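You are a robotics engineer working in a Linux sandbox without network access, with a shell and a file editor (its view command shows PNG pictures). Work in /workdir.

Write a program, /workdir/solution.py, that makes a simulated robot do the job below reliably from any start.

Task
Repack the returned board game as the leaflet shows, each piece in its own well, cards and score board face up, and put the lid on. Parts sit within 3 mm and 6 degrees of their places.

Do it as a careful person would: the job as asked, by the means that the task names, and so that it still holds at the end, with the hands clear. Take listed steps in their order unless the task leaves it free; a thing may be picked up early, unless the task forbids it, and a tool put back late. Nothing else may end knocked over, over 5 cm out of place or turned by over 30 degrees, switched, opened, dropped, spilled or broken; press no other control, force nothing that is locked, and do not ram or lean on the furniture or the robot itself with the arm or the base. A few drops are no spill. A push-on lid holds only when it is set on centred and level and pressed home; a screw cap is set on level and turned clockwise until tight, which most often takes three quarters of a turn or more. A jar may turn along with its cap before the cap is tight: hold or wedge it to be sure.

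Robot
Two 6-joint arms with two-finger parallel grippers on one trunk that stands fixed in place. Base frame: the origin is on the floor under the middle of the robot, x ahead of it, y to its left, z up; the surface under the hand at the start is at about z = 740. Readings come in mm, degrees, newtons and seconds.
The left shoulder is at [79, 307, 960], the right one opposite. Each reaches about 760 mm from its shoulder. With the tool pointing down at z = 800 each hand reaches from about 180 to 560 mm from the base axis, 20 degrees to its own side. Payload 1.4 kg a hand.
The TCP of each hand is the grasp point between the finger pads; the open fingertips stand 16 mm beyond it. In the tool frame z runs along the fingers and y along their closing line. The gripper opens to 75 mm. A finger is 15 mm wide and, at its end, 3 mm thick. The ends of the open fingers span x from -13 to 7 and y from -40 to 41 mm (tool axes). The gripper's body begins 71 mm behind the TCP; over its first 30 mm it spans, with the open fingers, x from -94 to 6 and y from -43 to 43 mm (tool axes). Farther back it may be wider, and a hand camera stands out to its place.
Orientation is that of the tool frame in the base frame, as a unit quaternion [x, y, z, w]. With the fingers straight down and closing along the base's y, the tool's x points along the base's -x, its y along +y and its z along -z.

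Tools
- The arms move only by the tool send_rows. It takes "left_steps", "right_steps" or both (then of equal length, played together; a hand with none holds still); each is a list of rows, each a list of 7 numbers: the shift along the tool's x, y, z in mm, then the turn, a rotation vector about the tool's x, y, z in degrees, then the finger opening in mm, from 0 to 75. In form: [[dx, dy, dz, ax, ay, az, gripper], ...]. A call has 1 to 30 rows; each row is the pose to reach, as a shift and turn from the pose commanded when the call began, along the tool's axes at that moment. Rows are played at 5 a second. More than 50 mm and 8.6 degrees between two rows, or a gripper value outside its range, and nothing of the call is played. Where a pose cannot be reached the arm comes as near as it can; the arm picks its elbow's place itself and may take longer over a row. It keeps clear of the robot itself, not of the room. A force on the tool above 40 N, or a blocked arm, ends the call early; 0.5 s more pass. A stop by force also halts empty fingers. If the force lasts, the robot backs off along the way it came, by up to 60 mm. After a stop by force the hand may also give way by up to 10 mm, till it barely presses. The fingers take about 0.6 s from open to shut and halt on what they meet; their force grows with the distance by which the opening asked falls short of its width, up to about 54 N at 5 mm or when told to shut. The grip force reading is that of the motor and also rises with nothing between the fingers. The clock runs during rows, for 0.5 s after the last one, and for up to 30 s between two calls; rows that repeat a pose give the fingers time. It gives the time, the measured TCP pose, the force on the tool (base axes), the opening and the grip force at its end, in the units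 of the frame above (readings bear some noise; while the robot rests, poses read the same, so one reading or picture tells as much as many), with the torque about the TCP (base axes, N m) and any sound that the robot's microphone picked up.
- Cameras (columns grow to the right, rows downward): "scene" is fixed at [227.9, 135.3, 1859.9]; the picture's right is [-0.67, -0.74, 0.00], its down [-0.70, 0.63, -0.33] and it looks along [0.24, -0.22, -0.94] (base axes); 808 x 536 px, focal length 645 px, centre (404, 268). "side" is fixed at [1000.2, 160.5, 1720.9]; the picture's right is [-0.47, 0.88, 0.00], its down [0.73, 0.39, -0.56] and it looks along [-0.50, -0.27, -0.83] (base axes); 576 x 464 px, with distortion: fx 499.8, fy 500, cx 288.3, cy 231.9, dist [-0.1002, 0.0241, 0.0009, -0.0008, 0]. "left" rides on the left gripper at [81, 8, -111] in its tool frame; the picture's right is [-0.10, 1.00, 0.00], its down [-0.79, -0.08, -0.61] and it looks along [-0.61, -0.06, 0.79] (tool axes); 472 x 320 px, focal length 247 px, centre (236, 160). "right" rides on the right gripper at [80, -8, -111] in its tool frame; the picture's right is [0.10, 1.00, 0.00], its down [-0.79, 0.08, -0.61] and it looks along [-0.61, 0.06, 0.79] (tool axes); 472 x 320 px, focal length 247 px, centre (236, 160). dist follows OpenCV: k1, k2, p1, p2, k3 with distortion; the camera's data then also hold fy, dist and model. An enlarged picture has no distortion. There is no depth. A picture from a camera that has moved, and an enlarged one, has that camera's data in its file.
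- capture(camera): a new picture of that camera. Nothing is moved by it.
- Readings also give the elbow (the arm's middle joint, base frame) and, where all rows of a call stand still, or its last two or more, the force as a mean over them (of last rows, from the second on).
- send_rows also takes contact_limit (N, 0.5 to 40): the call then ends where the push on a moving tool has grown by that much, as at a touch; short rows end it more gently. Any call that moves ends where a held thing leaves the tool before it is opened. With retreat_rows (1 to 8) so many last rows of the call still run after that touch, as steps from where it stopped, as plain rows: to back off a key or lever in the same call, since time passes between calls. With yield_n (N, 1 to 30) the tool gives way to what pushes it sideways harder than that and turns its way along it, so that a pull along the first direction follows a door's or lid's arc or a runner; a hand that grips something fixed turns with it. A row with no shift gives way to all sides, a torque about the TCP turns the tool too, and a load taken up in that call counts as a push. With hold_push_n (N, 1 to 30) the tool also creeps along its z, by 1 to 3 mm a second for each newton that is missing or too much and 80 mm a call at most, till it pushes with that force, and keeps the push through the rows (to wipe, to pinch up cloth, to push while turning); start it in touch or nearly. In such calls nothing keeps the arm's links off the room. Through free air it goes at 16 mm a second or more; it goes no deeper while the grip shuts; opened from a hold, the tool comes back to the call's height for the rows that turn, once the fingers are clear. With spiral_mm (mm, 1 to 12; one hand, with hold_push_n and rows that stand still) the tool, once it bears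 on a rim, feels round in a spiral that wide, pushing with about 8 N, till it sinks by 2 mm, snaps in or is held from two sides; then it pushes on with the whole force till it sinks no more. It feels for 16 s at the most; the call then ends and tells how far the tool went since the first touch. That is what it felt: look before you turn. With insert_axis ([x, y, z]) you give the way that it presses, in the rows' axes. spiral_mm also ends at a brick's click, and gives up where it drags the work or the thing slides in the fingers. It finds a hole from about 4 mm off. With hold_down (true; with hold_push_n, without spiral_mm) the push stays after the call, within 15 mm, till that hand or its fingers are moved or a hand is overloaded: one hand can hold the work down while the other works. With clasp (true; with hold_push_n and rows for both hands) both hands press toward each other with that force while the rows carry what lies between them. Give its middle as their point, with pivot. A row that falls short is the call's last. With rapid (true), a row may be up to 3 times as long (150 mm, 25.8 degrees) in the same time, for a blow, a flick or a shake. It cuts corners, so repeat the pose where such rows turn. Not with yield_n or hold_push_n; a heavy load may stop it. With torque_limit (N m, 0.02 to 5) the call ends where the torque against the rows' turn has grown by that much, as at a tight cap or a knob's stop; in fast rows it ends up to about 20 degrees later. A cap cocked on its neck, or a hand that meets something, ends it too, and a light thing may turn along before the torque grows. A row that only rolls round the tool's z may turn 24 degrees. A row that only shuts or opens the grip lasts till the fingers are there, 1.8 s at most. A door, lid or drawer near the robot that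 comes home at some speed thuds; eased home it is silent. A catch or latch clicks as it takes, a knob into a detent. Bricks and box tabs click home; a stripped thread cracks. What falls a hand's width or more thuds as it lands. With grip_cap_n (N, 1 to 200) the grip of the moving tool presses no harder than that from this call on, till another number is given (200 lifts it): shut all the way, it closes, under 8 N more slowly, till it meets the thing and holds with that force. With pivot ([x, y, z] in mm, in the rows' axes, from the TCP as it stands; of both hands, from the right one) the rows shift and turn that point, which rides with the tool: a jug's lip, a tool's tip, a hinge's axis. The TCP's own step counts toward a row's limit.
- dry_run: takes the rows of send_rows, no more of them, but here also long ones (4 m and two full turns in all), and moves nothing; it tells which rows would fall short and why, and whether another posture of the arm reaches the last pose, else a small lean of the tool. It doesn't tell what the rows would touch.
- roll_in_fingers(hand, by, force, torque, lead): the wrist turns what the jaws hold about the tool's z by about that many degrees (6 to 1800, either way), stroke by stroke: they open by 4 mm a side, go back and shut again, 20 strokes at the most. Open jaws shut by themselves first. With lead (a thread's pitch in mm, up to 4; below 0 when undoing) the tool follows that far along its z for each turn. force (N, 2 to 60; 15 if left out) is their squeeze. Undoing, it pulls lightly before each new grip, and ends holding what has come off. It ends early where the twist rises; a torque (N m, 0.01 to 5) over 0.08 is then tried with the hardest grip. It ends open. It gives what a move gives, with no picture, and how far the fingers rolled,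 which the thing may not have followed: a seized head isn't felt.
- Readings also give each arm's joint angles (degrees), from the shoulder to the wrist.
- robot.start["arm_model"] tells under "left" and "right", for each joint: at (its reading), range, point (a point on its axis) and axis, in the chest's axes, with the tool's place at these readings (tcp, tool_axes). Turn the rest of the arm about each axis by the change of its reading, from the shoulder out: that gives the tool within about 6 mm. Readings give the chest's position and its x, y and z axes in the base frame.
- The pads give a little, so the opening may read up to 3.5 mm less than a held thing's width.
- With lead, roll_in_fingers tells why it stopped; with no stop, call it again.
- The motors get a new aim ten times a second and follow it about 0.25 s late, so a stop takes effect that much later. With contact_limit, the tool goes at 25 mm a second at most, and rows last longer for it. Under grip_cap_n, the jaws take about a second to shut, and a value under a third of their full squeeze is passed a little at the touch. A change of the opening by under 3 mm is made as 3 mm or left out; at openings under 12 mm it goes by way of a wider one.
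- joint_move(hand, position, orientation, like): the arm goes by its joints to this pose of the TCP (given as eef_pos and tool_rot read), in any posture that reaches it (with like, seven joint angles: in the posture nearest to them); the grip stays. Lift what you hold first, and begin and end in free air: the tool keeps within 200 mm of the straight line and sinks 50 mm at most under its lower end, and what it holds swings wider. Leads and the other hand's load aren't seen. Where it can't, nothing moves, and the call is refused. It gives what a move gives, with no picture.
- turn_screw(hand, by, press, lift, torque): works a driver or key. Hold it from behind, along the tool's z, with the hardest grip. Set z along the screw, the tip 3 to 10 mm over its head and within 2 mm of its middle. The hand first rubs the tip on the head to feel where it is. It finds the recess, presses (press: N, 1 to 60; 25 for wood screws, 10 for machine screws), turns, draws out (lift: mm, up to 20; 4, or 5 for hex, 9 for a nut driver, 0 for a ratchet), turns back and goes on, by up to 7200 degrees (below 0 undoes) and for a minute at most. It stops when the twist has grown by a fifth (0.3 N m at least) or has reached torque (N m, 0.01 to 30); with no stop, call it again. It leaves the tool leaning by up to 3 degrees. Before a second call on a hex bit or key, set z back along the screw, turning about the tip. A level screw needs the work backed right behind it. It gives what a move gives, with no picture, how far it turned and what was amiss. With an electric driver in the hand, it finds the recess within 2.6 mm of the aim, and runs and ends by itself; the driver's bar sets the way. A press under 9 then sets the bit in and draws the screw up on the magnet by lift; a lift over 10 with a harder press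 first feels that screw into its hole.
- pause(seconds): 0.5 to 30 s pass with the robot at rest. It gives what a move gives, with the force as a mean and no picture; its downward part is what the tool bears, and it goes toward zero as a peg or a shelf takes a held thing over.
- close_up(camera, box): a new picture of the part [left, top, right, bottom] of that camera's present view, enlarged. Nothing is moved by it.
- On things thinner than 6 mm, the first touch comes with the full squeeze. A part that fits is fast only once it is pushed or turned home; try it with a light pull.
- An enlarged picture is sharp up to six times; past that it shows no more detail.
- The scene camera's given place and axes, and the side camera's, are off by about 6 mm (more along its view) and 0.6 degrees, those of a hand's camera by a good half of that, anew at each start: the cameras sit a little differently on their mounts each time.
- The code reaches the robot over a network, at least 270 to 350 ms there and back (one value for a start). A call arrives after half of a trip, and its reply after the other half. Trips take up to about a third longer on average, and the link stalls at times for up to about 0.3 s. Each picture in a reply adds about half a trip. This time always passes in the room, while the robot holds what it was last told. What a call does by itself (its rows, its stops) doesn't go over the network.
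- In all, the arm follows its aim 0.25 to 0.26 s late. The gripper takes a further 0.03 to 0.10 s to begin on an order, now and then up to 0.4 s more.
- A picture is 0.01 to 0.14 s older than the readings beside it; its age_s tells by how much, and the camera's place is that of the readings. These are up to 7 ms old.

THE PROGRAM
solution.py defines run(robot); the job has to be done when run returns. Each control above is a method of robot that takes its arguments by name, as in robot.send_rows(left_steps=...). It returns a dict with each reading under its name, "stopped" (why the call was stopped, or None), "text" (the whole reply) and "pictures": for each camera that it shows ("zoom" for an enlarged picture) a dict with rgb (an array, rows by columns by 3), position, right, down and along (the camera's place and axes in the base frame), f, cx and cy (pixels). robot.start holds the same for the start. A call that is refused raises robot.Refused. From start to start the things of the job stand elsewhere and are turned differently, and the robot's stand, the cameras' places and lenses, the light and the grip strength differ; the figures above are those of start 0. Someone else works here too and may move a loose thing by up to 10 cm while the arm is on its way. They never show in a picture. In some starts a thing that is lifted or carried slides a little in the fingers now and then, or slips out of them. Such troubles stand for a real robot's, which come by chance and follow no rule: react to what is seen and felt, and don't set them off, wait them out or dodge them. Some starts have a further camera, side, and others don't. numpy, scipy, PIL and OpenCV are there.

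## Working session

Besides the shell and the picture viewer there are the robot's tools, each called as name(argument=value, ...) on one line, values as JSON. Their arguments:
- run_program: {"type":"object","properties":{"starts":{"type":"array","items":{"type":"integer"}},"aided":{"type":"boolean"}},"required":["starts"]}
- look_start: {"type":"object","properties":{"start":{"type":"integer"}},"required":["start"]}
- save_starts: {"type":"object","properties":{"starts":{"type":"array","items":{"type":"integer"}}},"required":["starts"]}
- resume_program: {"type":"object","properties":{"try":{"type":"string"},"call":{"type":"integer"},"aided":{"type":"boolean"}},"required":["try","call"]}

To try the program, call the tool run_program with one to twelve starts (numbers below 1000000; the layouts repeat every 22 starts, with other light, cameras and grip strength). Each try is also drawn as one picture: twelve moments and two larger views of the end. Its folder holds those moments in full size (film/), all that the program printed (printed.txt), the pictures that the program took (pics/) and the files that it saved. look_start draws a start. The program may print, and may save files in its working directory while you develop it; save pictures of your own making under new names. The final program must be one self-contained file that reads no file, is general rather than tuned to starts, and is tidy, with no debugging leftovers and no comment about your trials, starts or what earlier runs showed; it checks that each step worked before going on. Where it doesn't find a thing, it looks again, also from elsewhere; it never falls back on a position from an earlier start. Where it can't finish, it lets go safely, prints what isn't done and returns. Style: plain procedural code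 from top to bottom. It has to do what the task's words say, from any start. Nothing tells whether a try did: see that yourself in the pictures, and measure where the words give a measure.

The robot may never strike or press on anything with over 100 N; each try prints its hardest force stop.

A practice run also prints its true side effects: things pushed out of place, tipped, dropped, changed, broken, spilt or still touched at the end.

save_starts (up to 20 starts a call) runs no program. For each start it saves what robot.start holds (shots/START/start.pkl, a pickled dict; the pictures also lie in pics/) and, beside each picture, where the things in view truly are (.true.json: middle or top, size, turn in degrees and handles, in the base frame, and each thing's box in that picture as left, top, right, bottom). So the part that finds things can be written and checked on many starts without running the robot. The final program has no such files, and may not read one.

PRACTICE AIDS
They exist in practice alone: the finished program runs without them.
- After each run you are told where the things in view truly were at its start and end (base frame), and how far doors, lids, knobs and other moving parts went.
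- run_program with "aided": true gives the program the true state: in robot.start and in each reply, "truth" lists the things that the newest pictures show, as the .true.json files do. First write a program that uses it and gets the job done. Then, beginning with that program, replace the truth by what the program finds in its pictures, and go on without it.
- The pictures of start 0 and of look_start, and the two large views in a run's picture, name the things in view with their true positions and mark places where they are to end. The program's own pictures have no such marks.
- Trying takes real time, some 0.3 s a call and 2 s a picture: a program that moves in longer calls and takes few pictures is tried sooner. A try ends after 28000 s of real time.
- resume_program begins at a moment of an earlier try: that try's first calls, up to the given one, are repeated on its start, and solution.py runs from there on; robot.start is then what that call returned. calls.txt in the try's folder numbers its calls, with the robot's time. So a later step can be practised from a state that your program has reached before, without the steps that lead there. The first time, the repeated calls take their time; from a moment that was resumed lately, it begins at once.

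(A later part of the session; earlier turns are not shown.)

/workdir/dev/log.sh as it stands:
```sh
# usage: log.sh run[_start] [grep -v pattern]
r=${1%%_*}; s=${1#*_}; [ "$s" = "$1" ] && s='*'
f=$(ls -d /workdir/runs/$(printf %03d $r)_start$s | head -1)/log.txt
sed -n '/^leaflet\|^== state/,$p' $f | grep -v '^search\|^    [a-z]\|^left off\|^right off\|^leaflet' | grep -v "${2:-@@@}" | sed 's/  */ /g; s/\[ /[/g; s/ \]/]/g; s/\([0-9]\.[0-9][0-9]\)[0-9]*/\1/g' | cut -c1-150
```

run_program(starts=[13,16,10,2])

```text
start 13: the program ran to its end; ended at 1126 s after 666 calls; force stops 0; side effects: none; picture: runs/033_start13/film.png
truly, at the start (base frame, mm): blue game box middle [462.0, -28.0, 764.0], turned 171.0 degrees; game pawn middle [633.0, 381.0, 756.0], turned -45.0 degrees; game pawn middle [542.0, 225.0, 756.0], turned -154.0 degrees; game pawn middle [425.0, 259.0, 756.0], turned -142.0 degrees; game pawn middle [406.0, 158.0, 756.0], turned 103.0 degrees; game die middle [640.0, -109.0, 749.0], turned -4.0 degrees; game die middle [682.0, -57.0, 749.0], turned 174.0 degrees; sand timer middle [361.0, 328.0, 775.0], turned -15.0 degrees; token tub middle [773.0, 262.0, 753.0], turned -39.0 degrees; card pack middle [273.0, 272.0, 749.0], turned 94.0 degrees; card pack middle [502.0, 112.0, 749.0], turned -9.0 degrees; score board middle [349.0, -289.0, 746.0], turned -64.0 degrees; picture lid middle [587.0, -359.0, 756.0], turned -83.0 degrees
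truly, at the end (base frame, mm): blue game box middle [319.0, 0.0, 764.0], turned -91.0 degrees; game pawn middle [277.0, 86.0, 761.0], turned 14.0 degrees; game pawn middle [277.0, 55.0, 761.0], turned 161.0 degrees; game pawn middle [276.0, 24.0, 761.0], turned 158.0 degrees; game pawn middle [275.0, -7.0, 761.0], turned 148.0 degrees; game die middle [269.0, -46.0, 762.0], turned 89.0 degrees; game die middle [269.0, -82.0, 762.0], turned 180.0 degrees; sand timer middle [302.0, -63.0, 761.0], turned -1.0 degrees; token tub middle [349.0, -79.0, 759.0], turned -146.0 degrees; card pack middle [352.0, 63.0, 763.0], turned 89.0 degrees; card pack middle [350.0, -15.0, 763.0], turned -91.0 degrees; score board middle [350.0, -1.0, 778.0], turned -91.0 degrees; picture lid middle [320.0, -1.0, 774.0], turned -91.0 degrees
Trouble: the green pawn is not where it was.
The game is packed and its lid is on.

start 16: the program ran to its end; ended at 553 s after 336 calls; force stops 0; side effects: none; picture: runs/033_start16/film.png
truly, at the start (base frame, mm): blue game box middle [450.0, -35.0, 764.0], turned -144.0 degrees; game pawn middle [664.0, 83.0, 756.0], turned 70.0 degrees; game pawn middle [414.0, -206.0, 756.0], turned 125.0 degrees; game pawn middle [262.0, 66.0, 756.0], turned -75.0 degrees; game pawn middle [483.0, 129.0, 756.0], turned -15.0 degrees; game die middle [641.0, -65.0, 749.0], turned 82.0 degrees; game die middle [753.0, 172.0, 749.0], turned 48.0 degrees; sand timer middle [640.0, 377.0, 775.0], turned -121.0 degrees; token tub middle [411.0, 186.0, 753.0], turned -132.0 degrees; card pack middle [477.0, 348.0, 749.0], turned 139.0 degrees; card pack middle [572.0, 203.0, 749.0], turned -31.0 degrees; score board middle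 [429.0, -398.0, 746.0], turned 92.0 degrees; picture lid middle [575.0, -357.0, 756.0], turned -102.0 degrees
truly, at the end (base frame, mm): blue game box middle [305.0, -84.0, 764.0], turned -90.0 degrees; game pawn middle [394.0, 203.0, 756.0], turned 71.0 degrees; game pawn middle [414.0, -206.0, 756.0], turned 125.0 degrees; game pawn middle [262.0, 66.0, 756.0], turned -75.0 degrees; game pawn middle [483.0, 129.0, 756.0], turned -15.0 degrees; game die middle [254.0, -129.0, 762.0], turned 180.0 degrees; game die middle [753.0, 172.0, 749.0], turned 48.0 degrees; sand timer middle [286.0, -144.0, 761.0], turned 0.0 degrees; token tub middle [335.0, -160.0, 759.0], turned 154.0 degrees; card pack middle [337.0, -19.0, 763.0], turned 89.0 degrees; card pack middle [337.0, -97.0, 763.0], turned -90.0 degrees; score board middle [429.0, -398.0, 746.0], turned 92.0 degrees; picture lid middle [575.0, -357.0, 756.0], turned -102.0 degrees
Trouble: no hand can grip the second die.
Trouble: no hand can grip the second die.
Trouble: no hand can grip the second die.
Trouble: no hand can grip the second die.
Trouble: no hand can grip the second die.
Trouble: no hand can grip the second die.
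Trouble: no hand can grip the second die.
Not done: second die, green pawn, red pawn, blue pawn, yellow pawn, score board, lid.

start 10: the program ran to its end; ended at 426 s after 268 calls; force stops 0; side effects: none; picture: runs/033_start10/film.png
truly, at the start (base frame, mm): blue game box middle [470.0, -142.0, 764.0], turned 42.0 degrees; game pawn middle [437.0, 148.0, 756.0], turned 125.0 degrees; game pawn middle [253.0, 137.0, 756.0], turned 3.0 degrees; game pawn middle [513.0, 27.0, 756.0], turned 54.0 degrees; game pawn middle [376.0, 306.0, 756.0], turned -91.0 degrees; game die middle [440.0, 50.0, 749.0], turned 127.0 degrees; game die middle [464.0, 191.0, 749.0], turned 163.0 degrees; sand timer middle [647.0, 234.0, 775.0], turned -30.0 degrees; token tub middle [423.0, 359.0, 753.0], turned 83.0 degrees; card pack middle [664.0, -36.0, 749.0], turned -175.0 degrees; card pack middle [550.0, 179.0, 749.0], turned -80.0 degrees; score board middle [441.0, -396.0, 746.0], turned -76.0 degrees; picture lid middle [704.0, -444.0, 756.0], turned 15.0 degrees
truly, at the end (base frame, mm): blue game box middle [311.0, 4.0, 764.0], turned 89.0 degrees; game pawn middle [437.0, 148.0, 756.0], turned 125.0 degrees; game pawn middle [253.0, 137.0, 756.0], turned 3.0 degrees; game pawn middle [513.0, 27.0, 756.0], turned 54.0 degrees; game pawn middle [376.0, 306.0, 756.0], turned -91.0 degrees; game die middle [440.0, 50.0, 749.0], turned 127.0 degrees; game die middle [464.0, 191.0, 749.0], turned 163.0 degrees; sand timer middle [647.0, 234.0, 775.0], turned -30.0 degrees; token tub middle [281.0, 82.0, 765.0], turned -102.0 degrees; card pack middle [277.0, -60.0, 763.0], turned -91.0 degrees; card pack middle [279.0, 18.0, 763.0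], turned 89.0 degrees; score board middle [441.0, -396.0, 746.0], turned -76.0 degrees; picture lid middle [704.0, -444.0, 756.0], turned 15.0 degrees
Trouble: the tub has not settled in its well.
Trouble: no hand can grip the tub.
Trouble: no hand can grip the tub.
Trouble: no hand can grip the tub.
Trouble: no hand can grip the tub.
Trouble: no hand can grip the tub.
Trouble: no hand can grip the tub.
Not done: tub, timer, first die, second die, green pawn, red pawn, blue pawn, yellow pawn, score board, lid.

start 2: the program ran to its end; ended at 1140 s after 709 calls; force stops 0; side effects: none; picture: runs/033_start2/film.png
truly, at the start (base frame, mm): blue game box middle [590.0, -19.0, 764.0], turned 9.0 degrees; game pawn middle [365.0, -33.0, 756.0], turned -90.0 degrees; game pawn middle [364.0, 92.0, 756.0], turned -20.0 degrees; game pawn middle [487.0, 165.0, 756.0], turned -88.0 degrees; game pawn middle [548.0, 345.0, 756.0], turned -122.0 degrees; game die middle [366.0, 153.0, 749.0], turned 139.0 degrees; game die middle [601.0, 190.0, 749.0], turned -24.0 degrees; sand timer middle [640.0, 142.0, 775.0], turned 146.0 degrees; token tub middle [403.0, -158.0, 753.0], turned 50.0 degrees; card pack middle [585.0, 291.0, 749.0], turned -2.0 degrees; card pack middle [283.0, 330.0, 749.0], turned 130.0 degrees; score board middle [360.0, -309.0, 746.0], turned 92.0 degrees; picture lid middle [577.0, -255.0, 756.0], turned -77.0 degrees
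truly, at the end (base frame, mm): blue game box middle [305.0, -5.0, 764.0], turned -90.0 degrees; game pawn middle [263.0, 81.0, 761.0], turned 24.0 degrees; game pawn middle [263.0, 50.0, 761.0], turned -96.0 degrees; game pawn middle [262.0, 19.0, 761.0], turned 123.0 degrees; game pawn middle [263.0, -12.0, 761.0], turned -63.0 degrees; game die middle [254.0, -50.0, 762.0], turned -1.0 degrees; game die middle [255.0, -86.0, 762.0], turned 179.0 degrees; sand timer middle [287.0, -67.0, 761.0], turned 180.0 degrees; token tub middle [337.0, -83.0, 759.0], turned 167.0 degrees; card pack middle [337.0, 59.0, 763.0], turned -91.0 degrees; card pack middle [337.0, -19.0, 763.0], turned 90.0 degrees; score board middle [337.0, -6.0, 778.0], turned -90.0 degrees; picture lid middle [306.0, -5.0, 774.0], turned -90.0 degrees
Trouble: the second die is not held so that it can go into its well.
Trouble: the second die does not go into its well.
The game is packed and its lid is on.
```

```bash
cd /workdir; sh dev/log.sh 33_10 ' width\| touch' | sed -n '/^PACK tub/,$p' | head -52;  sh dev/log.sh 33_16 ' width\| touch' | sed -n '/^PACK second/,$p' | grep -v ' fit\|slide' | head -12; sh dev/log.sh 33_13 | grep -B5 '^TROUBLE'
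```

```text
PACK tub 0.2 left 10.0 t=286/130
 again tub [0.94, 0.95] [0.96, 0.96, 0.96]
 fit 92 left tub f759 n161 share 0.96 step [3.98 1.36 0.23] [0.03 -0.07 -0.] chi 0.5 
 fit 93 left tub f905 n158 share 0.98 step [-0.22 -0.64 0.13] [-0.08 -0.04 -0.03] chi 0.8 
 fit 94 left tub f835 n159 share 0.94 step [-0.03 0.26 0.35] [-0.1 -0.06 0.04] chi 0.9 
 grip error [-0.07 -0.93 0.03 0.63 0.78 -0.52]
 fit 95 left tub f692 n121 share 0.92 step [0.07 0.46 0.29] [-0.06 -0.85 0.01] chi 1.3 
 slide? 0.92 0.92 [-0.42 -0.03 -0.37 0.78 0.28 0.13] 1.0
 fit 96 left tub f692 n121 share 0.92 step [0.07 0.47 0.28] [-0.03 -0.91 0.01] chi 1.1 
 fit 97 left tub f692 n122 share 0.74 step [0.02 -0.03 -0.13] [-0.21 -0.02 -0.] chi 0.2 
 slide? 0.73 0.74 [-0.02 0.01 0.13 0.14 -0.16 0.02] 0.4
 fit 98 left tub f692 n121 share 0.73 step [-0.01 -0.01 -0.09] [-0.1 -0.04 0.] chi 0.3 
 fit 99 left box f247 n356 share 0.84 step [-0.72 1.33 -0.36] [0.12 0.16 -0.04] chi 1.5 
 fit 100 left box f247 n282 share 0.79 step [-0.49 0.4 -0.06] [0.01 0.1 -0.01] chi 0.8 
 fit 101 left tub f563 n121 share 0.60 step [0.1 -0.06 -0.04] [0.06 0.02 0.] chi 0.5 
 fit 102 left box f563 n124 share 0.92 step [-0.32 -0.11 0.05] [-0.01 0.05 -0.06] chi 0.6 
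 look [0.95 -0.1 0.85] [-0.37 -0.34 1.83] [0.2 0.3 1.4]
 fit 103 left tub f563 n77 share 0.00 step [0.21 -0.32 -0.21] [2.62 2.64 -0.01] chi 4.2 REJECT
SLID? lost
 fit 104 left tub f692 n78 share 0.81 step [-1.67 1.88 -2.52] [9.99 10.53 -0.23] chi 2.0 
 slide? 0.66 0.81 [0.09 0.19 1.61 0.28 -11.49 0.34] 42.6
SLID [0.09 0.19 1.61 0.28 -11.49 0.34] t=327/148
 fit 105 left tub f722 n89 share 0.69 step [-0.16 0.05 -1.83] [2.86 3.25 -0.17] chi 0.9 
 slide? 0.56 0.69 [-0.82 -0.02 1.41 0.23 -7.68 0.21] 28.1
SLID [-0.82 -0.02 1.41 0.23 -7.68 0.21] t=330/150
 fit 106 left tub f750 n124 share 0.63 step [-2.63 2.41 2.32] [13.45 13.35 -0.25] chi 2.4 
 slide? 0.74 0.63 [-0.02 -0.12 -3.1 -0.29 18.94 0.4] 19.0
 fit 107 left tub f750 n91 share 0.74 step [-0.07 -0.05 -0.08] [-0.15 0.04 -0.05] chi 0.5 
 fit 108 left tub f750 n121 share 0.62 step [-0.23 2.55 3.45] [19.07 0.11 0.07] chi 2.4 
 slide? 0.81 0.62 [-0.09 -0.14 -3.21 -0.52 19.06 0.33] 18.6
 fit 109 left tub f750 n79 share 0.81 step [-0.15 0.11 -0.16] [1.1 0.03 0.] chi 1.6 
 fit 110 left box f311 n275 share 0.80 step [0.29 -0.01 0.2] [0.04 -0.1 -0.2] chi 1.3 
 fit 111 left box f305 n251 share 0.81 step [0.04 0.14 0.14] [-0.01 -0.01 0.01] chi 0.5 
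 fit 112 left tub f605 n103 share 0.59 step [-0.07 0.07 0.11] [-0.12 -0.05 -0.] chi 0.6 
 fit 113 left box f605 n109 share 0.83 step [0.11 -0.23 0.1] [-0.02 -0.06 -0.17] chi 1.3 
 look [0.09 -0.12 1.37] [-1.04 -0.31 1.52] [-2.7 6.4 1.6]
 fit 114 left tub f605 n79 share 0.77 step [-0.02 0.21 -0.3] [1.56 -0.02 0.] chi 1.8 
 fit 115 left box f605 n112 share 0.81 step [-0.07 -0.08 0.1] [0.04 -0.06 -0.1] chi 0.9 
 look [-1.17 -0.32 1.38] [-1.57 -0.82 2.19] [-2.9 5. 0.4]
 fit 116 left tub f602 n111 share 0.51 step [-0.04 0.05 0.09] [0.84 0.08 0.] chi 0.8 
 fit 117 left box f602 n108 share 0.84 step [0.13 -0.41 0.53] [-0.04 -0.09 -0.04] chi 1.1 
 look [-2.04 -0.7 1.41] [-0.25 0.01 1.43] [1.8 -1.9 -2.5]
 fit 118 left tub f600 n79 share 0.70 step [0.05 -0.21 0.15] [-1.59 -0.09 -0.02] chi 1.6 
 fit 119 left box f600 n130 share 0.82 step [-0.04 -0.01 0.38] [0.12 -0.08 -0.19] chi 1.5 
 look [1.59 0.99 1.31] [-1.36 -0.57 -5.33] [-0.5 0.5 3.1]
 fit 120 left box f247 n275 share 0.00 step [-4.16 2.47 -1.11] [0.64 0.55 -0.33] chi 5.2 REJECT
 fit 121 left box f247 n274 share 0.80 step [-5.05 2.76 0.3] [-0.08 -0.07 -0.97] chi 1.7 
 fit 122 left box f822 n74 share 0.74 step [0.17 0. 0.45] [0.05 -0.16 0.02] chi 1.7 
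 fit 123 left tub f822 n112 share 0.42 step [0.31 -5.09 0.01] [-1.33 0.3 -0.1] chi 3.8 REJECT
SEAT tub False 0.42 [0. -0. 0.] t=359/166
TROUBLE the tub has not settled in its well t=359/166
 fit 124 left box f247 n532 share 0.82 step [0.91 0.78 -0.2] [0.03 -0.08 0.22] chi 1.1 
PACK second die inf None None t=495/229
STAGE second die inf None None t=495/229
STAGE green pawn 9.9 left [410. 200. 756.] t=495/230
 again green pawn [0.95, 0.92] [0.93, 0.93, 0.93]
 grip error [0.14 -0.7 0.05 -0.7 -0.91 -0.17]
== state 327
PACK second die inf None None t=538/245
STAGE second die inf None None t=538/245
TROUBLE no hand can grip the second die t=538/246
== state 331
PACK second die inf None None t=545/248
STAGE second die inf None None t=545/248
STAGE first die 1.7 right [410. -200. 749.] t=442/201
 there green pawn 1.0
 fit 127 scene green pawn f3150 n91 share 0.00 step [0. -0. -0.] [-0. -0. 0.] chi 0.0 REJECT
 there score board 0.29
 fit 128 scene score board f3150 n168 share 0.65 step [0.09 -0.12 -0.38] [0.02 -0.01 -0.01] chi 0.3 
TROUBLE the green pawn is not where it was t=459/207
```

```bash
cd /workdir && sh dev/log.sh 33_2 ' width\| touch' | sed -n '/^PACK second/,/^PACK green/p' | grep -v 'fit.* box ' | cut -c1-110 | head -100
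```

```text
PACK second die 2.6 left 20.0 t=498/223
 again second die [0.73, 0.81] [1.0, 1.0, 0.43]
 fit 147 left second die f884 n160 share 1.00 step [7.08 -5.44 -0.33] [0.06 -0.01 -0.65] chi 1.0 
 fit 148 left second die f1261 n232 share 0.38 step [2.04 1.54 0.92] [0. -0.15 0.21] chi 1.8 REJECT
 fit 149 left second die f1261 n232 share 1.00 step [2.64 2.61 0.89] [-0.04 -0.14 0.4] chi 1.2 
 fit 150 left second die f1184 n223 share 0.96 step [0.03 -0.25 0.27] [-0. -0.03 0.14] chi 0.6 
 grip error [-0.47 0.34 -1.02 0.73 1.06 -0.47]
 fit 151 left second die f918 n101 share 1.00 step [-0.18 0. 0.35] [-0.47 -0.11 0.12] chi 0.6 
 slide? 1.0 1.0 [0.05 -0.04 -0.39 0.31 -0.29 -0.24] 0.5
 fit 152 left second die f918 n101 share 1.00 step [-0.05 -0.08 0.26] [-0.55 -0.1 0.06] chi 0.6 
 fit 153 left second die f915 n77 share 0.99 step [0. -0.04 0.41] [22.52 0.81 -0.25] chi 2.3 
 slide? 0.62 0.99 [-0.58 -0.01 0.99 0.13 64.53 0.33] 43.3
SLID [-0.58 -0.01 0.99 0.13 64.53 0.33] t=525/235
 fit 154 left second die f908 n76 share 0.99 step [0.13 -0.33 -0.36] [-1.15 0.07 -0.68] chi 1.0 
 slide? 0.99 0.99 [-0.16 0.08 0.39 0.32 -1.15 0.58] 1.5
 fit 155 left second die f908 n76 share 0.99 step [0.12 -0.11 -0.2] [-0.58 0.1 -0.59] chi 1.6 
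TROUBLE the second die is not held so that it can go into its well t=528/236
== state 316
 play left t=545 err [-0.93 0.92 2.4] F [-4.6, -3.4, 15.0] 
 play left t=546 err [2.39 2.67 3.25] F [-3.4, -5.9, 14.8] 
 fit 156 left second die f734 n151 share 0.91 step [2.12 1.98 0.49] [-0.02 -0.23 0.11] chi 1.3 
== state 323
PACK second die 0.0 left 0.0 t=550/245
 again second die [0.8, 0.8] [0.98, 0.99, 0.99]
 fit 157 left second die f931 n153 share 0.99 step [-0.33 0.37 -0.04] [-0.11 0.04 0.45] chi 0.5 
 fit 158 left second die f1301 n237 share 1.00 step [-0.05 -0.25 0.15] [0.01 -0.13 0.03] chi 0.8 
 fit 159 left second die f1196 n236 share 1.00 step [0.45 0.03 0.12] [0.06 -0.18 -0.01] chi 0.9 
 grip error [-0.44 -0. -0.68 0.21 0.52 -0.44]
 fit 160 left second die f929 n114 share 0.81 step [-0.4 -0.79 1.18] [-0.09 -0.14 -0.01] chi 0.6 
 slide? 0.81 0.81 [0.87 -0.02 -1.18 0.17 0.01 0.01] 1.0
 fit 161 left second die f929 n114 share 0.81 step [-0.13 -0.41 0.62] [0.15 -0.38 -0.03] chi 0.8 
 fit 162 left second die f924 n114 share 0.98 step [-0.02 0.53 0.64] [0.45 0.12 -0.12] chi 0.4 
 slide? 0.98 0.98 [0.5 0.01 -0.64 0.1 0.45 0.12] 0.6
 fit 163 left second die f924 n114 share 0.98 step [-0.03 0.19 0.23] [0.16 0.11 -0.09] chi 0.4 
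 again box [0.22, 0.61] [0.82, 0.82, 0.16]
 fit 168 left second die f708 n114 share 0.95 step [-0.01 0.11 0.14] [0.03 -0.01 -0.06] chi 0.3 
 look [-0.03 -0.41 2.18] [0.5 1.1 1.3] [3.5 -7.7 -2.1]
 fit 170 left second die f707 n114 share 0.94 step [0. 0.09 0.12] [0.03 -0. -0.03] chi 0.2 
 look [0.02 -0.43 2.17] [-1.01 0.41 1.98] [4.1 -8.9 -2.]
 fit 172 left second die f707 n114 share 0.95 step [0.01 0.08 0.09] [0.09 -0.01 0.] chi 0.2 
 look [0.03 -0.49 2.3] [-0.39 0.48 1.42] [3.7 -10.6 -1.6]
 fit 174 left second die f706 n114 share 0.97 step [-0. 0.05 0.06] [0.03 0. 0.] chi 0.1 
 look [0.19 -0.47 2.29] [-0.48 0.33 -1.98] [3.7 -6.2 7.7]
 fit 176 left second die f706 n114 share 0.95 step [-0. 0.04 0.03] [0.02 0. -0.01] chi 0.1 
 look [0.4 -0.43 2.26] [-0.2 0.45 2.36] [0.1 0.3 -3.]
 fit 178 left second die f705 n114 share 0.97 step [0. 0.03 0.03] [0.05 0.01 0.02] chi 0.1 
 look [0.76 -0.32 2.3] [0.1 0.51 -1.2] [-3.2 9.6 6.6]
 fit 180 left second die f705 n114 share 0.96 step [-0. 0.03 0.05] [0.06 0.02 0.02] chi 0.1 
 look [1.16 -0.2 2.3] [-1.49 0.07 0.89] [4.3 -9.6 -2.]
 fit 182 left second die f705 n114 share 0.96 step [-0.01 0.02 0.02] [-0. 0. -0.03] chi 0.1 
 look [0.53 -0.46 2.27] [-0.66 0.43 -1.87] [3.5 -7.6 4.1]
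 fit 184 left second die f705 n114 share 0.95 step [0.01 0.01 0.02] [0.01 -0.01 0.01] chi 0.1 
 look [0.79 -0.38 2.44] [-0.04 0.38 2.62] [-3.5 9.5 1.8]
 fit 186 left second die f705 n114 share 0.96 step [-0. 0.02 0.02] [0.03 0.01 0.02] chi 0.1 
 look [1.12 -0.27 2.46] [-0.12 0.32 2.66] [-3.3 10.6 0.8]
 fit 188 left second die f705 n114 share 0.96 step [-0. 0.01 0.01] [0.01 0.01 0.] chi 0.0 
 look [1.13 -0.27 2.48] [-0.07 0.33 2.61] [-1.9 6.2 1.4]
 fit 190 left second die f705 n114 share 0.98 step [-0. 0. 0.01] [-0.01 0.01 0.] chi 0.0 
 look [1.33 -0.27 2.51] [-1.07 0.59 -1.38] [3. -7.3 8.9]
 fit 192 left second die f705 n114 share 0.96 step [-0. 0.01 0.01] [0.01 0.02 0.] chi 0.1 
 look [1.49 -0.22 2.47] [-0.79 0.68 1.94] [-0.7 -1.1 -3.7]
 fit 194 left second die f705 n114 share 0.96 step [0. 0.01 0.] [0.02 0.01 0.] chi 0.0 
 look [1.3 -0.34 2.52] [0.15 0.95 -0.42] [-2.4 8.2 7.9]
 fit 196 left second die f705 n114 share 0.96 step [-0. 0.01 0.02] [-0.01 0.01 0.01] chi 0.1 
 look [1.65 -0.22 2.48] [-3.23 -0.1 1.76] [2.9 -11.1 -2.4]
 fit 198 left second die f705 n114 share 0.96 step [-0. -0. 0.01] [-0.04 0.02 -0.01] chi 0.1 
 look [1.69 -0.2 2.52] [-2.87 0.08 1.57] [3.9 -10. -3.]
 fit 200 left second die f705 n114 share 0.97 step [0. -0.01 -0.02] [0.04 -0.01 -0.01] chi 0.1 
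 look [1.21 -0.4 2.47] [-1.01 0.75 -1.49] [3.6 -7.7 3.5]
 fit 202 left second die f705 n114 share 1.00 step [-0. 0. 0.01] [-0.04 0.03 0.01] chi 0.1 
 look [1.09 -0.44 2.59] [1.76 0.49 2.48] [-2.9 9.9 1.5]
 fit 204 left second die f705 n114 share 0.96 step [-0. -0. 0.] [-0.03 0. -0.01] chi 0.0 
 look [1.87 -0.11 2.65] [0.2 -0.12 -0.03] [-3.6 8.5 7.8]
TROUBLE the second die does not go into its well t=640/289
== state 398
 play left t=659 err [-1.61 0.34 3.91] F [-3.2, -2.5, 18.3] 
 fit 206 left second die f787 n241 share 0.98 step [2.03 -0.18 0.07] [0.05 0.04 0.07] chi 1.0 
== state 404
BOX 0.0 [310. 0.] [] t=663/300
DRAG left 50 [-60. 74. 48.] 0.0 t=663/300
 again box [0.72, 0.73] [0.99, 0.99, 0.99]
 again box [0.72, 0.74] [1.0, 1.0, 1.0]
== state 417
PACK second die 0.3 left 10.0 t=687/311
 again second die [0.8, 0.81] [0.92, 0.92, 0.92]
 fit 210 left second die f969 n145 share 0.92 step [-0.74 -1.01 -0.16] [-0.13 0.15 0.33] chi 0.8 
 fit 211 left second die f1345 n238 share 0.96 step [0.13 -0.46 0.25] [-0.01 -0. -0.18] chi 0.8 
 fit 212 left second die f1234 n238 share 1.00 step [-0.51 -0.86 0.05] [-0.08 0.05 -0.07] chi 1.0 
 grip error [-0.81 0.42 -0.44 0.97 0.17 -0.57]
 fit 213 left second die f951 n120 share 1.00 step [0.01 0.98 1.14] [0.52 -0.28 0.39] chi 0.9 
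 slide? 1.0 1.0 [-0.73 0.02 -1.28 0.34 -0.51 -0.34] 1.5
 fit 214 left second die f951 n120 share 1.00 step [0.04 1.04 1.02] [0.47 -0.43 0.36] chi 1.5 
 fit 215 left second die f947 n120 share 1.00 step [-0.09 -0.02 0.12] [-0.13 0.2 -0.04] chi 0.2 
 slide? 1.0 1.0 [0.1 -0.01 -0.11 0.12 0.2 0.06] 0.2
 fit 216 left second die f947 n120 share 1.00 step [-0.03 -0.03 0.04] [-0.15 0.09 -0.05] chi 0.2 
 fit 219 left second die f724 n120 share 1.00 step [-0.06 -0.02 0.06] [-0.08 0.06 -0.07] chi 0.2 
 look [0.31 -0.63 0.29] [-0.18 -0.45 1.77] [-0.7 -0.2 3.1]
 fit 221 left second die f723 n120 share 1.00 step [-0.05 0.01 0.05] [0. 0.17 -0.07] chi 0.3 
 look [0.05 -0.68 0.19] [0.8 0.14 -2.14] [-0.6 0.3 1.5]
 fit 223 left second die f723 n120 share 1.00 step [-0.02 -0.02 0.01] [-0.06 0.04 -0.01] chi 0.2 
```

```bash
cd /workdir; wc -l src/*.py dev/*.py; cat src/p0_head.py src/p1_arm.py src/p2_things.py
```

```text
   104 src/p0_head.py
   113 src/p1_arm.py
   169 src/p2_things.py
   153 src/p3_belief.py
   338 src/p4_sight.py
   262 src/p5_motion.py
   318 src/p6_search.py
   150 src/p7_plan.py
   379 src/p8_pieces.py
   293 src/p9_box.py
    65 src/pz_run.py
    67 dev/base.py
    13 dev/build.py
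    60 dev/dbg.py
    51 dev/exp_clasp.py
    30 dev/exp_fric.py
    41 dev/fake.py
     8 dev/far.py
    11 dev/fr.py
     7 dev/fr2.py
     7 dev/fr3.py
    30 dev/geo1.py
     6 dev/h18.py
     9 dev/jt.py
    24 dev/kin0.py
    18 dev/lay.py
     9 dev/leaf.py
    12 dev/mont.py
    25 dev/o1.py
    21 dev/o2.py
    25 dev/o3.py
    13 dev/o4.py
    14 dev/o5.py
    13 dev/o6.py
    14 dev/o7.py
    41 dev/o8.py
    15 dev/o9.py
     4 dev/pic.py
    13 dev/plot.py
     4 dev/r1.py
    16 dev/r2.py
    12 dev/r3.py
    13 dev/r4.py
    17 dev/refit.py
     7 dev/rep.py
    13 dev/run_a.py
    13 dev/run_b.py
     7 dev/st.py
    13 dev/t1.py
    23 dev/t2.py
    47 dev/t3.py
     9 dev/t4.py
    25 dev/t5.py
    34 dev/t6.py
    10 dev/tab.py
    20 dev/truecam.py
     9 dev/tt.py
   107 dev/vis0.py
  3344 total
"""Repack a board game as its leaflet shows and put the lid on.

The program finds the things in the pictures, measures how far the arms and
cameras lie from their readings, pulls the box within reach of both hands, sets
each piece into its well under the eye of the hand camera, and lifts the lid on
between both hands. Every step is checked, and is done again if it went wrong.

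Lengths are in mm and angles in radians. Poses are 4x4 matrices.
"""
from itertools import islice
from types import SimpleNamespace as Record

import cv2
import numpy as np
from numpy.linalg import inv, norm
from scipy.linalg import block_diag
from scipy.spatial.transform import Rotation

DEG = np.pi / 180
TABLE = 740.0
HANDS = {"left": 1, "right": -1}
X, Y, Z = 0, 1, 2


class Trouble(Exception):
    """A step did not work out: look again and start it afresh."""


class Slid(Trouble):
    """A piece has slid in the fingers: the step has to be planned anew."""


# ---------------------------------------------------------------- geometry

def shift(x=0.0, y=0.0, z=0.0):
    pose = np.eye(4)
    pose[:3, 3] = x, y, z
    return pose


def turn(axis, angle):
    """The pose, or stack of poses, that turns about an axis."""
    angle = np.asarray(angle, float)
    pose = np.tile(np.eye(4), angle.shape + (1, 1))
    i, j = (axis + 1) % 3, (axis + 2) % 3
    pose[..., i, i] = pose[..., j, j] = np.cos(angle)
    pose[..., j, i] = np.sin(angle)
    pose[..., i, j] = -np.sin(angle)
    return pose


def on_table(x, y, yaw=0.0):
    return shift(x, y, TABLE) @ turn(Z, yaw)


def raised(pose, height):
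    return shift(z=height) @ pose


def carry(pose, points):
    """Points of a frame, as seen from outside it."""
    return np.asarray(points, float) @ np.swapaxes(pose[..., :3, :3], -1, -2) + pose[..., None, :3, 3]


def as_step(pose):
    """A pose as six numbers: its shift and its rotation vector."""
    return np.r_[pose[:3, 3], Rotation.from_matrix(pose[:3, :3]).as_rotvec()]


def as_pose(step):
    pose = shift(*step[:3])
    pose[:3, :3] = Rotation.from_rotvec(step[3:]).as_matrix()
    return pose


def adjoint(pose):
    """Carries a small step from inside a frame to outside it."""
    axes = pose[:3, :3]
    return np.block([[axes, np.cross(pose[:3, 3], axes.T).T], [np.zeros((3, 3)), axes]])


def between(start, end, mm, degrees):
    """Poses on the straight way from start (left out) to end, in steps no longer than given."""
    step = as_step(inv(start) @ end)
    count = int(max(1, np.ceil(norm(step[:3]) / mm), np.ceil(norm(step[3:]) / (degrees * DEG))))
    return [start @ as_pose(step * k / count) for k in range(1, count + 1)]


def yaw_of(pose):
    return np.arctan2(-pose[0, 1], pose[1, 1])


def wrapped(angle):
    return (angle + np.pi) % (2 * np.pi) - np.pi


def ramp(value, zero, one):
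    return np.clip((value - zero) / (one - zero), 0, 1)


def around(count, span=2 * np.pi):
    return np.arange(count) * span / count


# ---------------------------------------------------------------- the arms

DOWN = np.diag([-1.0, 1, -1, 1])
UPPER_ARM, FOREARM, FOREARM_RISE, WRIST_LINK = 264.0, 245.0, 60.0, 74.0
WRIST_TO_TCP = np.array([-44.0, 0, -166.3])
JOINT_AXES = (Z, Y, Y, Y, X, Z)
JOINT_LOW = np.array([-148, -88, 10, -88, 2, -118]) * DEG
JOINT_HIGH = np.array([173, 118, 175, 88, 178, 118]) * DEG
EASY_MARGIN = np.array([20, 15, 20, 15, 20, 20])
PARKED = np.array([-80, -5, 100, 85, 90, 0]) * DEG
WAITING = np.array([-25, 15, 108, 57, 90, 0]) * DEG
LINK_MASSES = ((1, (0, 0, 132), 1.24), (2, (120, 0, 55), 0.85), (3, (0, 0, -50), 0.46),
               (4, (0, 0, -20), 0.35), (5, (-5, 0, -70), 0.65))

# A finger in slices across the tool's z: z, least x, and thickness.
FINGER = np.array([(16, -4.5, 2.9), (0, -18.5, 5.4), (-12, -25.6, 7.4), (-39, -60, 17), (-52, -94, 23), (-70, -94, 23)])
FINGER_FRONT = 6.5
PAD = np.array([0.0, 0, 10])


def shoulder(hand):
    return np.array([60.0, 300 * HANDS[hand], 960])


def joint_signs(hand):
    return np.array([-HANDS[hand], 1, 1, 1, HANDS[hand], HANDS[hand]])


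def link_poses(hand, joints):
    """The frames of the six joints and, last, of the tool."""
    angles = (joints - np.array([0, 0, 90, 90, 90, 0]) * DEG) * joint_signs(hand)
    links = (shoulder(hand), (20, 0, 0), (0, 0, UPPER_ARM), (FOREARM, 0, FOREARM_RISE), (0, 0, -WRIST_LINK), (0, 0, 0))
    poses = [np.eye(4)]
    for link, axis, angle in zip(links, JOINT_AXES, angles):
        poses.append(poses[-1] @ shift(*link) @ turn(axis, angle))
    return poses[1:] + [poses[-1] @ shift(*WRIST_TO_TCP) @ DOWN]


def tool_at(hand, joints):
    return link_poses(hand, joints)[-1]


def joints_for(hand, tool):
    """The joint angles for a tool pose or a stack of them; nan where the arm is too short."""
    flange = tool @ DOWN
    wrist = tool[..., :3, 3] - flange[..., :3, :3] @ WRIST_TO_TCP - shoulder(hand)
    bearing = np.arctan2(wrist[..., 1], wrist[..., 0])
    local = turn(Z, -bearing) @ flange
    pitch = np.arctan2(local[..., 0, 2], local[..., 2, 2])
    lean = np.arcsin(np.clip(-local[..., 1, 2], -1, 1))
    roll = np.arctan2(local[..., 1, 0], local[..., 1, 1])
    out = np.hypot(wrist[..., 0], wrist[..., 1]) - 20 + WRIST_LINK * np.sin(pitch)
    up = wrist[..., 2] + WRIST_LINK * np.cos(pitch)
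    forearm = np.hypot(FOREARM, FOREARM_RISE)
    cosine = (out ** 2 + up ** 2 - UPPER_ARM ** 2 - forearm ** 2) / (2 * UPPER_ARM * forearm)
    bend = np.arccos(np.where(np.abs(cosine) <= 1, cosine, np.nan))
    second = np.arctan2(out, up) - np.arctan2(forearm * np.sin(bend), UPPER_ARM + forearm * np.cos(bend))
    third = bend + np.arctan2(FOREARM_RISE, FOREARM)
    side = HANDS[hand]
    return np.stack([-side * bearing, second, third, pitch + np.pi - second - third,
                     np.pi / 2 + side * lean, side * roll], -1)


def spare_reach(joints):
    """By how much more the arm could stretch."""
    bend = joints[..., 2] - np.arctan2(FOREARM_RISE, FOREARM)
    return (UPPER_ARM + np.hypot(FOREARM, FOREARM_RISE)) * (1 - np.cos(bend / 2))


def stand_gap(hand, tools):
    """How far tool poses are from those that the robot refuses as too near its own stand."""
    points = carry(tools, [(80, 0, -111), (-44, 0, -166), (-44, 0, -95), (0, 0, 0), (-80, 0, -60)])
    shelf = norm(np.maximum(points[..., ::2] - (182, 869), 0), axis=-1)
    foot = np.hypot(norm(points[..., :2] - shoulder(hand)[:2], axis=-1), np.maximum(points[..., 2] - 988, 0)) - 76
    return (np.minimum(shelf, foot) - (2, 11, 56, 9, 4)).min(-1)


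def weight_torques(hand, joints):
    """What the arm's own weight puts on each joint, in N m."""
    poses = link_poses(hand, joints)
    torques = np.zeros(6)
    for link, point, mass in LINK_MASSES:
        middle = carry(poses[link], [point])[0]
        for j in range(link + 1):
            lever, axis = (middle - poses[j][:3, 3]) / 1000, poses[j][:3, JOINT_AXES[j]]
            torques[j] += 9.81 * mass * (axis[1] * lever[0] - axis[0] * lever[1])
    return torques * joint_signs(hand)


def finger_piece(slices, side, opening):
    return np.array([(x, side * (opening / 2 + y), z)
                     for z, back, thick in slices for x in (back, FINGER_FRONT) for y in (0, thick)])


def hand_pieces(opening):
    """The hand as convex pieces, the two fingertips first."""
    fingers = [finger_piece(slices, side, opening) for slices in (FINGER[:3], FINGER[2:]) for side in (1, -1)]
    return fingers + [shift(-46, 0, -90)[:3, 3] + block(108, 124, 44)]


def hand_points(opening):
    """Balls that cover the hand where it could touch something: rows of x, y, z and radius."""
    heights = np.r_[16:-20:-3.0, -20:-53:-6.0]
    back, thick = (np.interp(-heights, -FINGER[:, 0], FINGER[:, k]) for k in (1, 2))
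    balls = [(x, side * (opening / 2 + y), z, 0) for z, b, t in zip(heights, back, thick)
             for side in (1, -1) for x in (b, FINGER_FRONT) for y in (0, t)]
    balls += [(x, side * (opening / 2 + y), z, 0) for side in (1, -1)
              for x, y, z in ((1, 1, 16), (-76, 0, -46), (-76, 20, -46), (-94, 0, -52), (-94, 23, -52))]
    balls += [(x, y, -80, 10) for x in (-88, -58, -30, 0) for y in (-52, -26, 0, 26, 52)]
    balls += [(80, 0, -113, 16), (50, 0, -122, 12), (20, 0, -130, 12), (-44, 0, -130, 50), (-44, 0, -185, 45)]
    return np.array(balls)


# ---------------------------------------------------------------- the game

BOX_X, BOX_Y, BOX_TOP, WALL = 110.0, 75.0, 48.0, 2.0
INSERT_TOP, FENCE_TOP, WELL_GAP = 22.0, 45.0, 1.2
LID_SIZE = np.array([226.0, 156, 32])
EVERY_WAY, LYING, UPSIDE_DOWN = turn(Z, around(24)), turn(Y, 90 * DEG), turn(Y, 180 * DEG)
PIP_SPOTS = np.array([(4.14 * i, 4.14 * j, 9) for i in (-1, 0, 1) for j in (-1, 0, 1)])


def block(x, y, z, rounding=0.0):
    """The corner points of a block about the origin."""
    corners = np.array([(i, j, k) for i in (-1, 1) for j in (-1, 1) for k in (-1, 1)])
    if not rounding:
        return corners * (x / 2, y / 2, z / 2)
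    ways = np.array([(i, j, k) for i in range(3) for j in range(3) for k in range(3)][1:], float)
    ways = np.unique(np.round(ways / norm(ways, axis=1)[:, None], 3), axis=0)
    return (corners[:, None] * (np.array([x, y, z]) / 2 - rounding + rounding * ways)).reshape(-1, 3)


def lathe(profile):
    """The points of a round body, from pairs of radius and height."""
    angles = around(40)
    return np.vstack([np.c_[r * np.cos(angles), r * np.sin(angles), np.full(40, z)] for r, z in profile])


def new_thing(name, size, parts, **more):
    """Parts are convex and make the outline; marks are flat colours, and lines printed frames, on top of them.

    Rests are the ways in which the thing lies on a table, turns the ways in which it looks the same.
    A grip is the tool's pose in the thing's frame with the width between the pads.
    """
    size = np.array(size, float)
    thing = Record(name=name, size=size, parts=parts, marks=[], lines=[], solids=[(np.zeros(3), size / 2)],
                   rests=[shift(z=size[2] / 2)], turns=np.eye(4)[None], grips=[], seat=None, rim=INSERT_TOP,
                   die=False, found=False, holder=None, packed=False, tries=0)
    thing.__dict__.update(more)
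    thing.round = len(thing.turns) >= len(EVERY_WAY)
    return thing


def grips(height, widths, tilts=(-20, -10, 0, 10, 20, 32, 42, 49, 54.5, 58.5)):
    """Grips with the pads at a height, for each pair of yaw and width and each tilt."""
    return [(shift(z=height) @ turn(Z, yaw * DEG) @ turn(Y, -tilt * DEG) @ DOWN @ shift(*-PAD), width)
            for yaw, width in widths for tilt in tilts]


def lying_grips(height, width, tilts):
    """Grips on a round thing that lies on its side, with the pads just above its axis."""
    return [(shift(-2.7) @ pose, width) for pose, width in grips(height, [(0, width)], tilts)]


def new_cards(colour, x):
    return new_thing(colour + " cards", (66, 45, 18), [(block(66, 45, 18, 0.8), colour)], seat=shift(x, 32, 23),
                     lines=[(block(60.2, 39.2, 3.6, 1.8) * (1, 1, 0) + (0, 0, 9), "white")],
                     turns=turn(Z, around(2)), grips=grips(5, [(0, 45), (90, 66)]))


def new_tub():
    parts = [(lathe([(18, 5.6), (18, 11.8), (16.8, 13)]), "yellow"), (lathe([(17, -13), (17.8, -12), (17.8, 5.6)]), "grey")]
    from_below = [(UPSIDE_DOWN @ pose, width) for pose, width in grips(7, [(0, 36)], (0, 30, 55))]
    return new_thing("tub", (36, 36, 26), parts, seat=shift(78, 32, 19), turns=EVERY_WAY,
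                     rests=[shift(z=13), raised(LYING, 18), raised(UPSIDE_DOWN, 13)],
                     grips=grips(9.5, [(0, 36)]) + lying_grips(2, 36, (66, 90, 114, 135)) + from_below)


def new_timer():
    caps = [(lathe([(11, 28 * s), (11, 34.3 * s), (10.3, 35 * s)]), "mint") for s in (1, -1)]
    sideways = lying_grips(0, 21, (70, 80, 90, 100, 110, 122, 134, 144))
    return new_thing("timer", (22, 22, 70), caps + [(lathe([(10, -28), (10, 28)]), None)],
                     rests=[shift(z=35), raised(LYING, 11)], seat=shift(62, -17, 21) @ LYING,
                     turns=np.concatenate([EVERY_WAY, EVERY_WAY @ UPSIDE_DOWN]),
                     grips=grips(0, [(0, 21)], (54, 58)) + grips(20, [(0, 21)]) + sideways)


def pips(spots):
    return [(lathe([(1.62, 0)]) + spot, "white") for spot in spots]


def new_die(name, x):
    return new_thing(name, (18, 18, 18), [(block(18, 18, 18, 1.7), "red")], seat=shift(x, -50, 22),
                     turns=turn(Z, around(4)), grips=grips(5, [(0, 18)]),
                     marks=pips(PIP_SPOTS[::2]), die=True)


def new_pawn(colour, x):
    head = [(7 * np.sin(a), 8.6 - 7.4 * np.cos(a)) for a in np.linspace(0.3, np.pi, 12)]
    profiles = [[(8.8, -16), (9, -12), (8.4, -10.5), (6.4, -7)], [(6.4, -7), (5.1, -3)], [(5.1, -3), (4.4, 4)], head]
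    from_below = [(UPSIDE_DOWN @ pose, width) for pose, width in grips(13, [(0, 18)], (-15, 0, 20, 42, 55))]
    return new_thing(colour + " pawn", (18, 18, 32), [(lathe(p), colour) for p in profiles], seat=shift(x, -43, 21),
                     rests=[shift(z=16), raised(turn(Y, 96 * DEG), 7.6)], turns=EVERY_WAY,
                     grips=grips(9, [(0, 14)]) + lying_grips(8.6, 14, (67, 80, 96, 112, 128, 144)) + from_below)


def new_board():
    stripes = [(block(188, 8, 0) + (0, y, 6), colour)
               for y, colour in ((15, "red"), (5, "yellow"), (-5, "green"), (-15, "blue"))]
    return new_thing("score board", (200, 50, 12), [(block(200, 50, 12, 0.8), "tan")], marks=stripes,
                     seat=shift(0, 32, 38), rim=FENCE_TOP, grips=grips(3.5, [(0, 50), (180, 50)]))


def new_lid():
    marks = [(block(226, 84, 0) + (0, 36, 16), "tan"), (block(226, 72, 0) + (0, -42, 16), "teal")]
    return new_thing("lid", LID_SIZE, [(block(*LID_SIZE), "teal"), (block(226, 156, 0) + (0, 0, 16), "tan")], marks=marks,
                     seat=shift(z=BOX_TOP + WALL - LID_SIZE[2] / 2), rim=BOX_TOP)


def new_box():
    """The box's frame lies in the middle of its floor, y towards the wells of the cards."""
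    solids = [((0, 0, INSERT_TOP / 2), (BOX_X - WALL, BOX_Y - WALL, INSERT_TOP / 2))]
    for s in (1, -1):
        solids += [((s * (BOX_X - 1), 0, BOX_TOP / 2), (1, BOX_Y, BOX_TOP / 2)),
                   ((0, s * (BOX_Y - 1), BOX_TOP / 2), (BOX_X, 1, BOX_TOP / 2)),
                   ((s * 104, 32, 34), (3, 31, 12)),
                   ((s * 98, 3.8, 34), (8, 2.6, 12)), ((s * 98, 60.2, 34), (8, 2.6, 12))]
    shell = block(2 * BOX_X, 2 * BOX_Y, BOX_TOP) + (0, 0, BOX_TOP / 2)
    walls = [(x, s * (BOX_Y - 1), 0) for s in (1, -1) for x in (-60, 0, 60)] + [(s * (BOX_X - 1), -35, 90) for s in (1, -1)]
    pinches = [(shift(x, y) @ pose, width) for x, y, yaw in walls
               for pose, width in grips(38, [(yaw, WALL), (yaw + 180, WALL)], (-15, 0, 15, 30, 45))]
    return new_thing("box", (2 * BOX_X, 2 * BOX_Y, BOX_TOP), [(shell, "teal")], rests=[np.eye(4)], grips=pinches,
                     solids=[(np.array(middle, float), np.array(half, float)) for middle, half in solids])


def new_pieces():
    """What goes into the box, in the leaflet's order."""
    pawns = [new_pawn(colour, x) for colour, x in (("green", -85), ("red", -54), ("blue", -23), ("yellow", 8))]
    return [new_cards("orange", -64), new_cards("purple", 14), new_tub(), new_timer(),
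            new_die("first die", 46), new_die("second die", 82), *pawns, new_board()]


def nearest_turn(thing, pose, like):
    """Of the poses in which a thing looks just as it does at one, that which is turned most like another."""
    poses = pose @ thing.turns
    return poses[np.argmax((poses[:, :3, :3] * like[:3, :3]).sum((1, 2)))]


def extent(thing, pose):
    """The least and the greatest coordinates of a thing at a pose."""
    points = carry(pose, np.vstack([points for points, _ in thing.parts]))
    return points.min(0), points.max(0)


def rectangle_edge(x, y, z, half_x, half_y):
    """Points round a level rectangle, each with its outward direction."""
    rows = []
    for out, along, depth, length in (((1, 0), (0, 1), half_x, half_y), ((0, 1), (1, 0), half_y, half_x)):
        places = np.linspace(3 - length, length - 3, int(length / 2) + 1)
        rows += [(x + s * depth * out[0] + t * along[0], y + s * depth * out[1] + t * along[1], z,
                  s * out[0], s * out[1], 0) for s in (1, -1) for t in places]
    return np.array(rows)


def box_edges(pieces):
    """Edge points of the box, and their kinds: 0 a well's rim, 1 the wall's foot inside,
    2 and 3 the wall's top inside and outside, 4 the wall's foot outside."""
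    wells = []
    for piece in pieces[:-1]:
        low, high = extent(piece, piece.seat)
        (x, y, _), (half_x, half_y, _) = (low + high) / 2, (high - low) / 2 + WELL_GAP
        if piece.round and piece.seat[2, 2] > 0.5:
            angles = around(int(2 * half_x) + 4)
            out = np.c_[np.cos(angles), np.sin(angles), 0 * angles]
            wells.append(np.c_[out * half_x + (x, y, INSERT_TOP), out])
        else:
            wells.append(rectangle_edge(x, y, INSERT_TOP, half_x, half_y))
    groups = [np.vstack(wells)] + [rectangle_edge(0, 0, z, BOX_X - inset, BOX_Y - inset)
                                   for z, inset in ((INSERT_TOP, WALL), (BOX_TOP, WALL), (BOX_TOP, 0), (0, 0))]
    return np.vstack(groups), np.concatenate([np.full(len(group), k) for k, group in enumerate(groups)])
```

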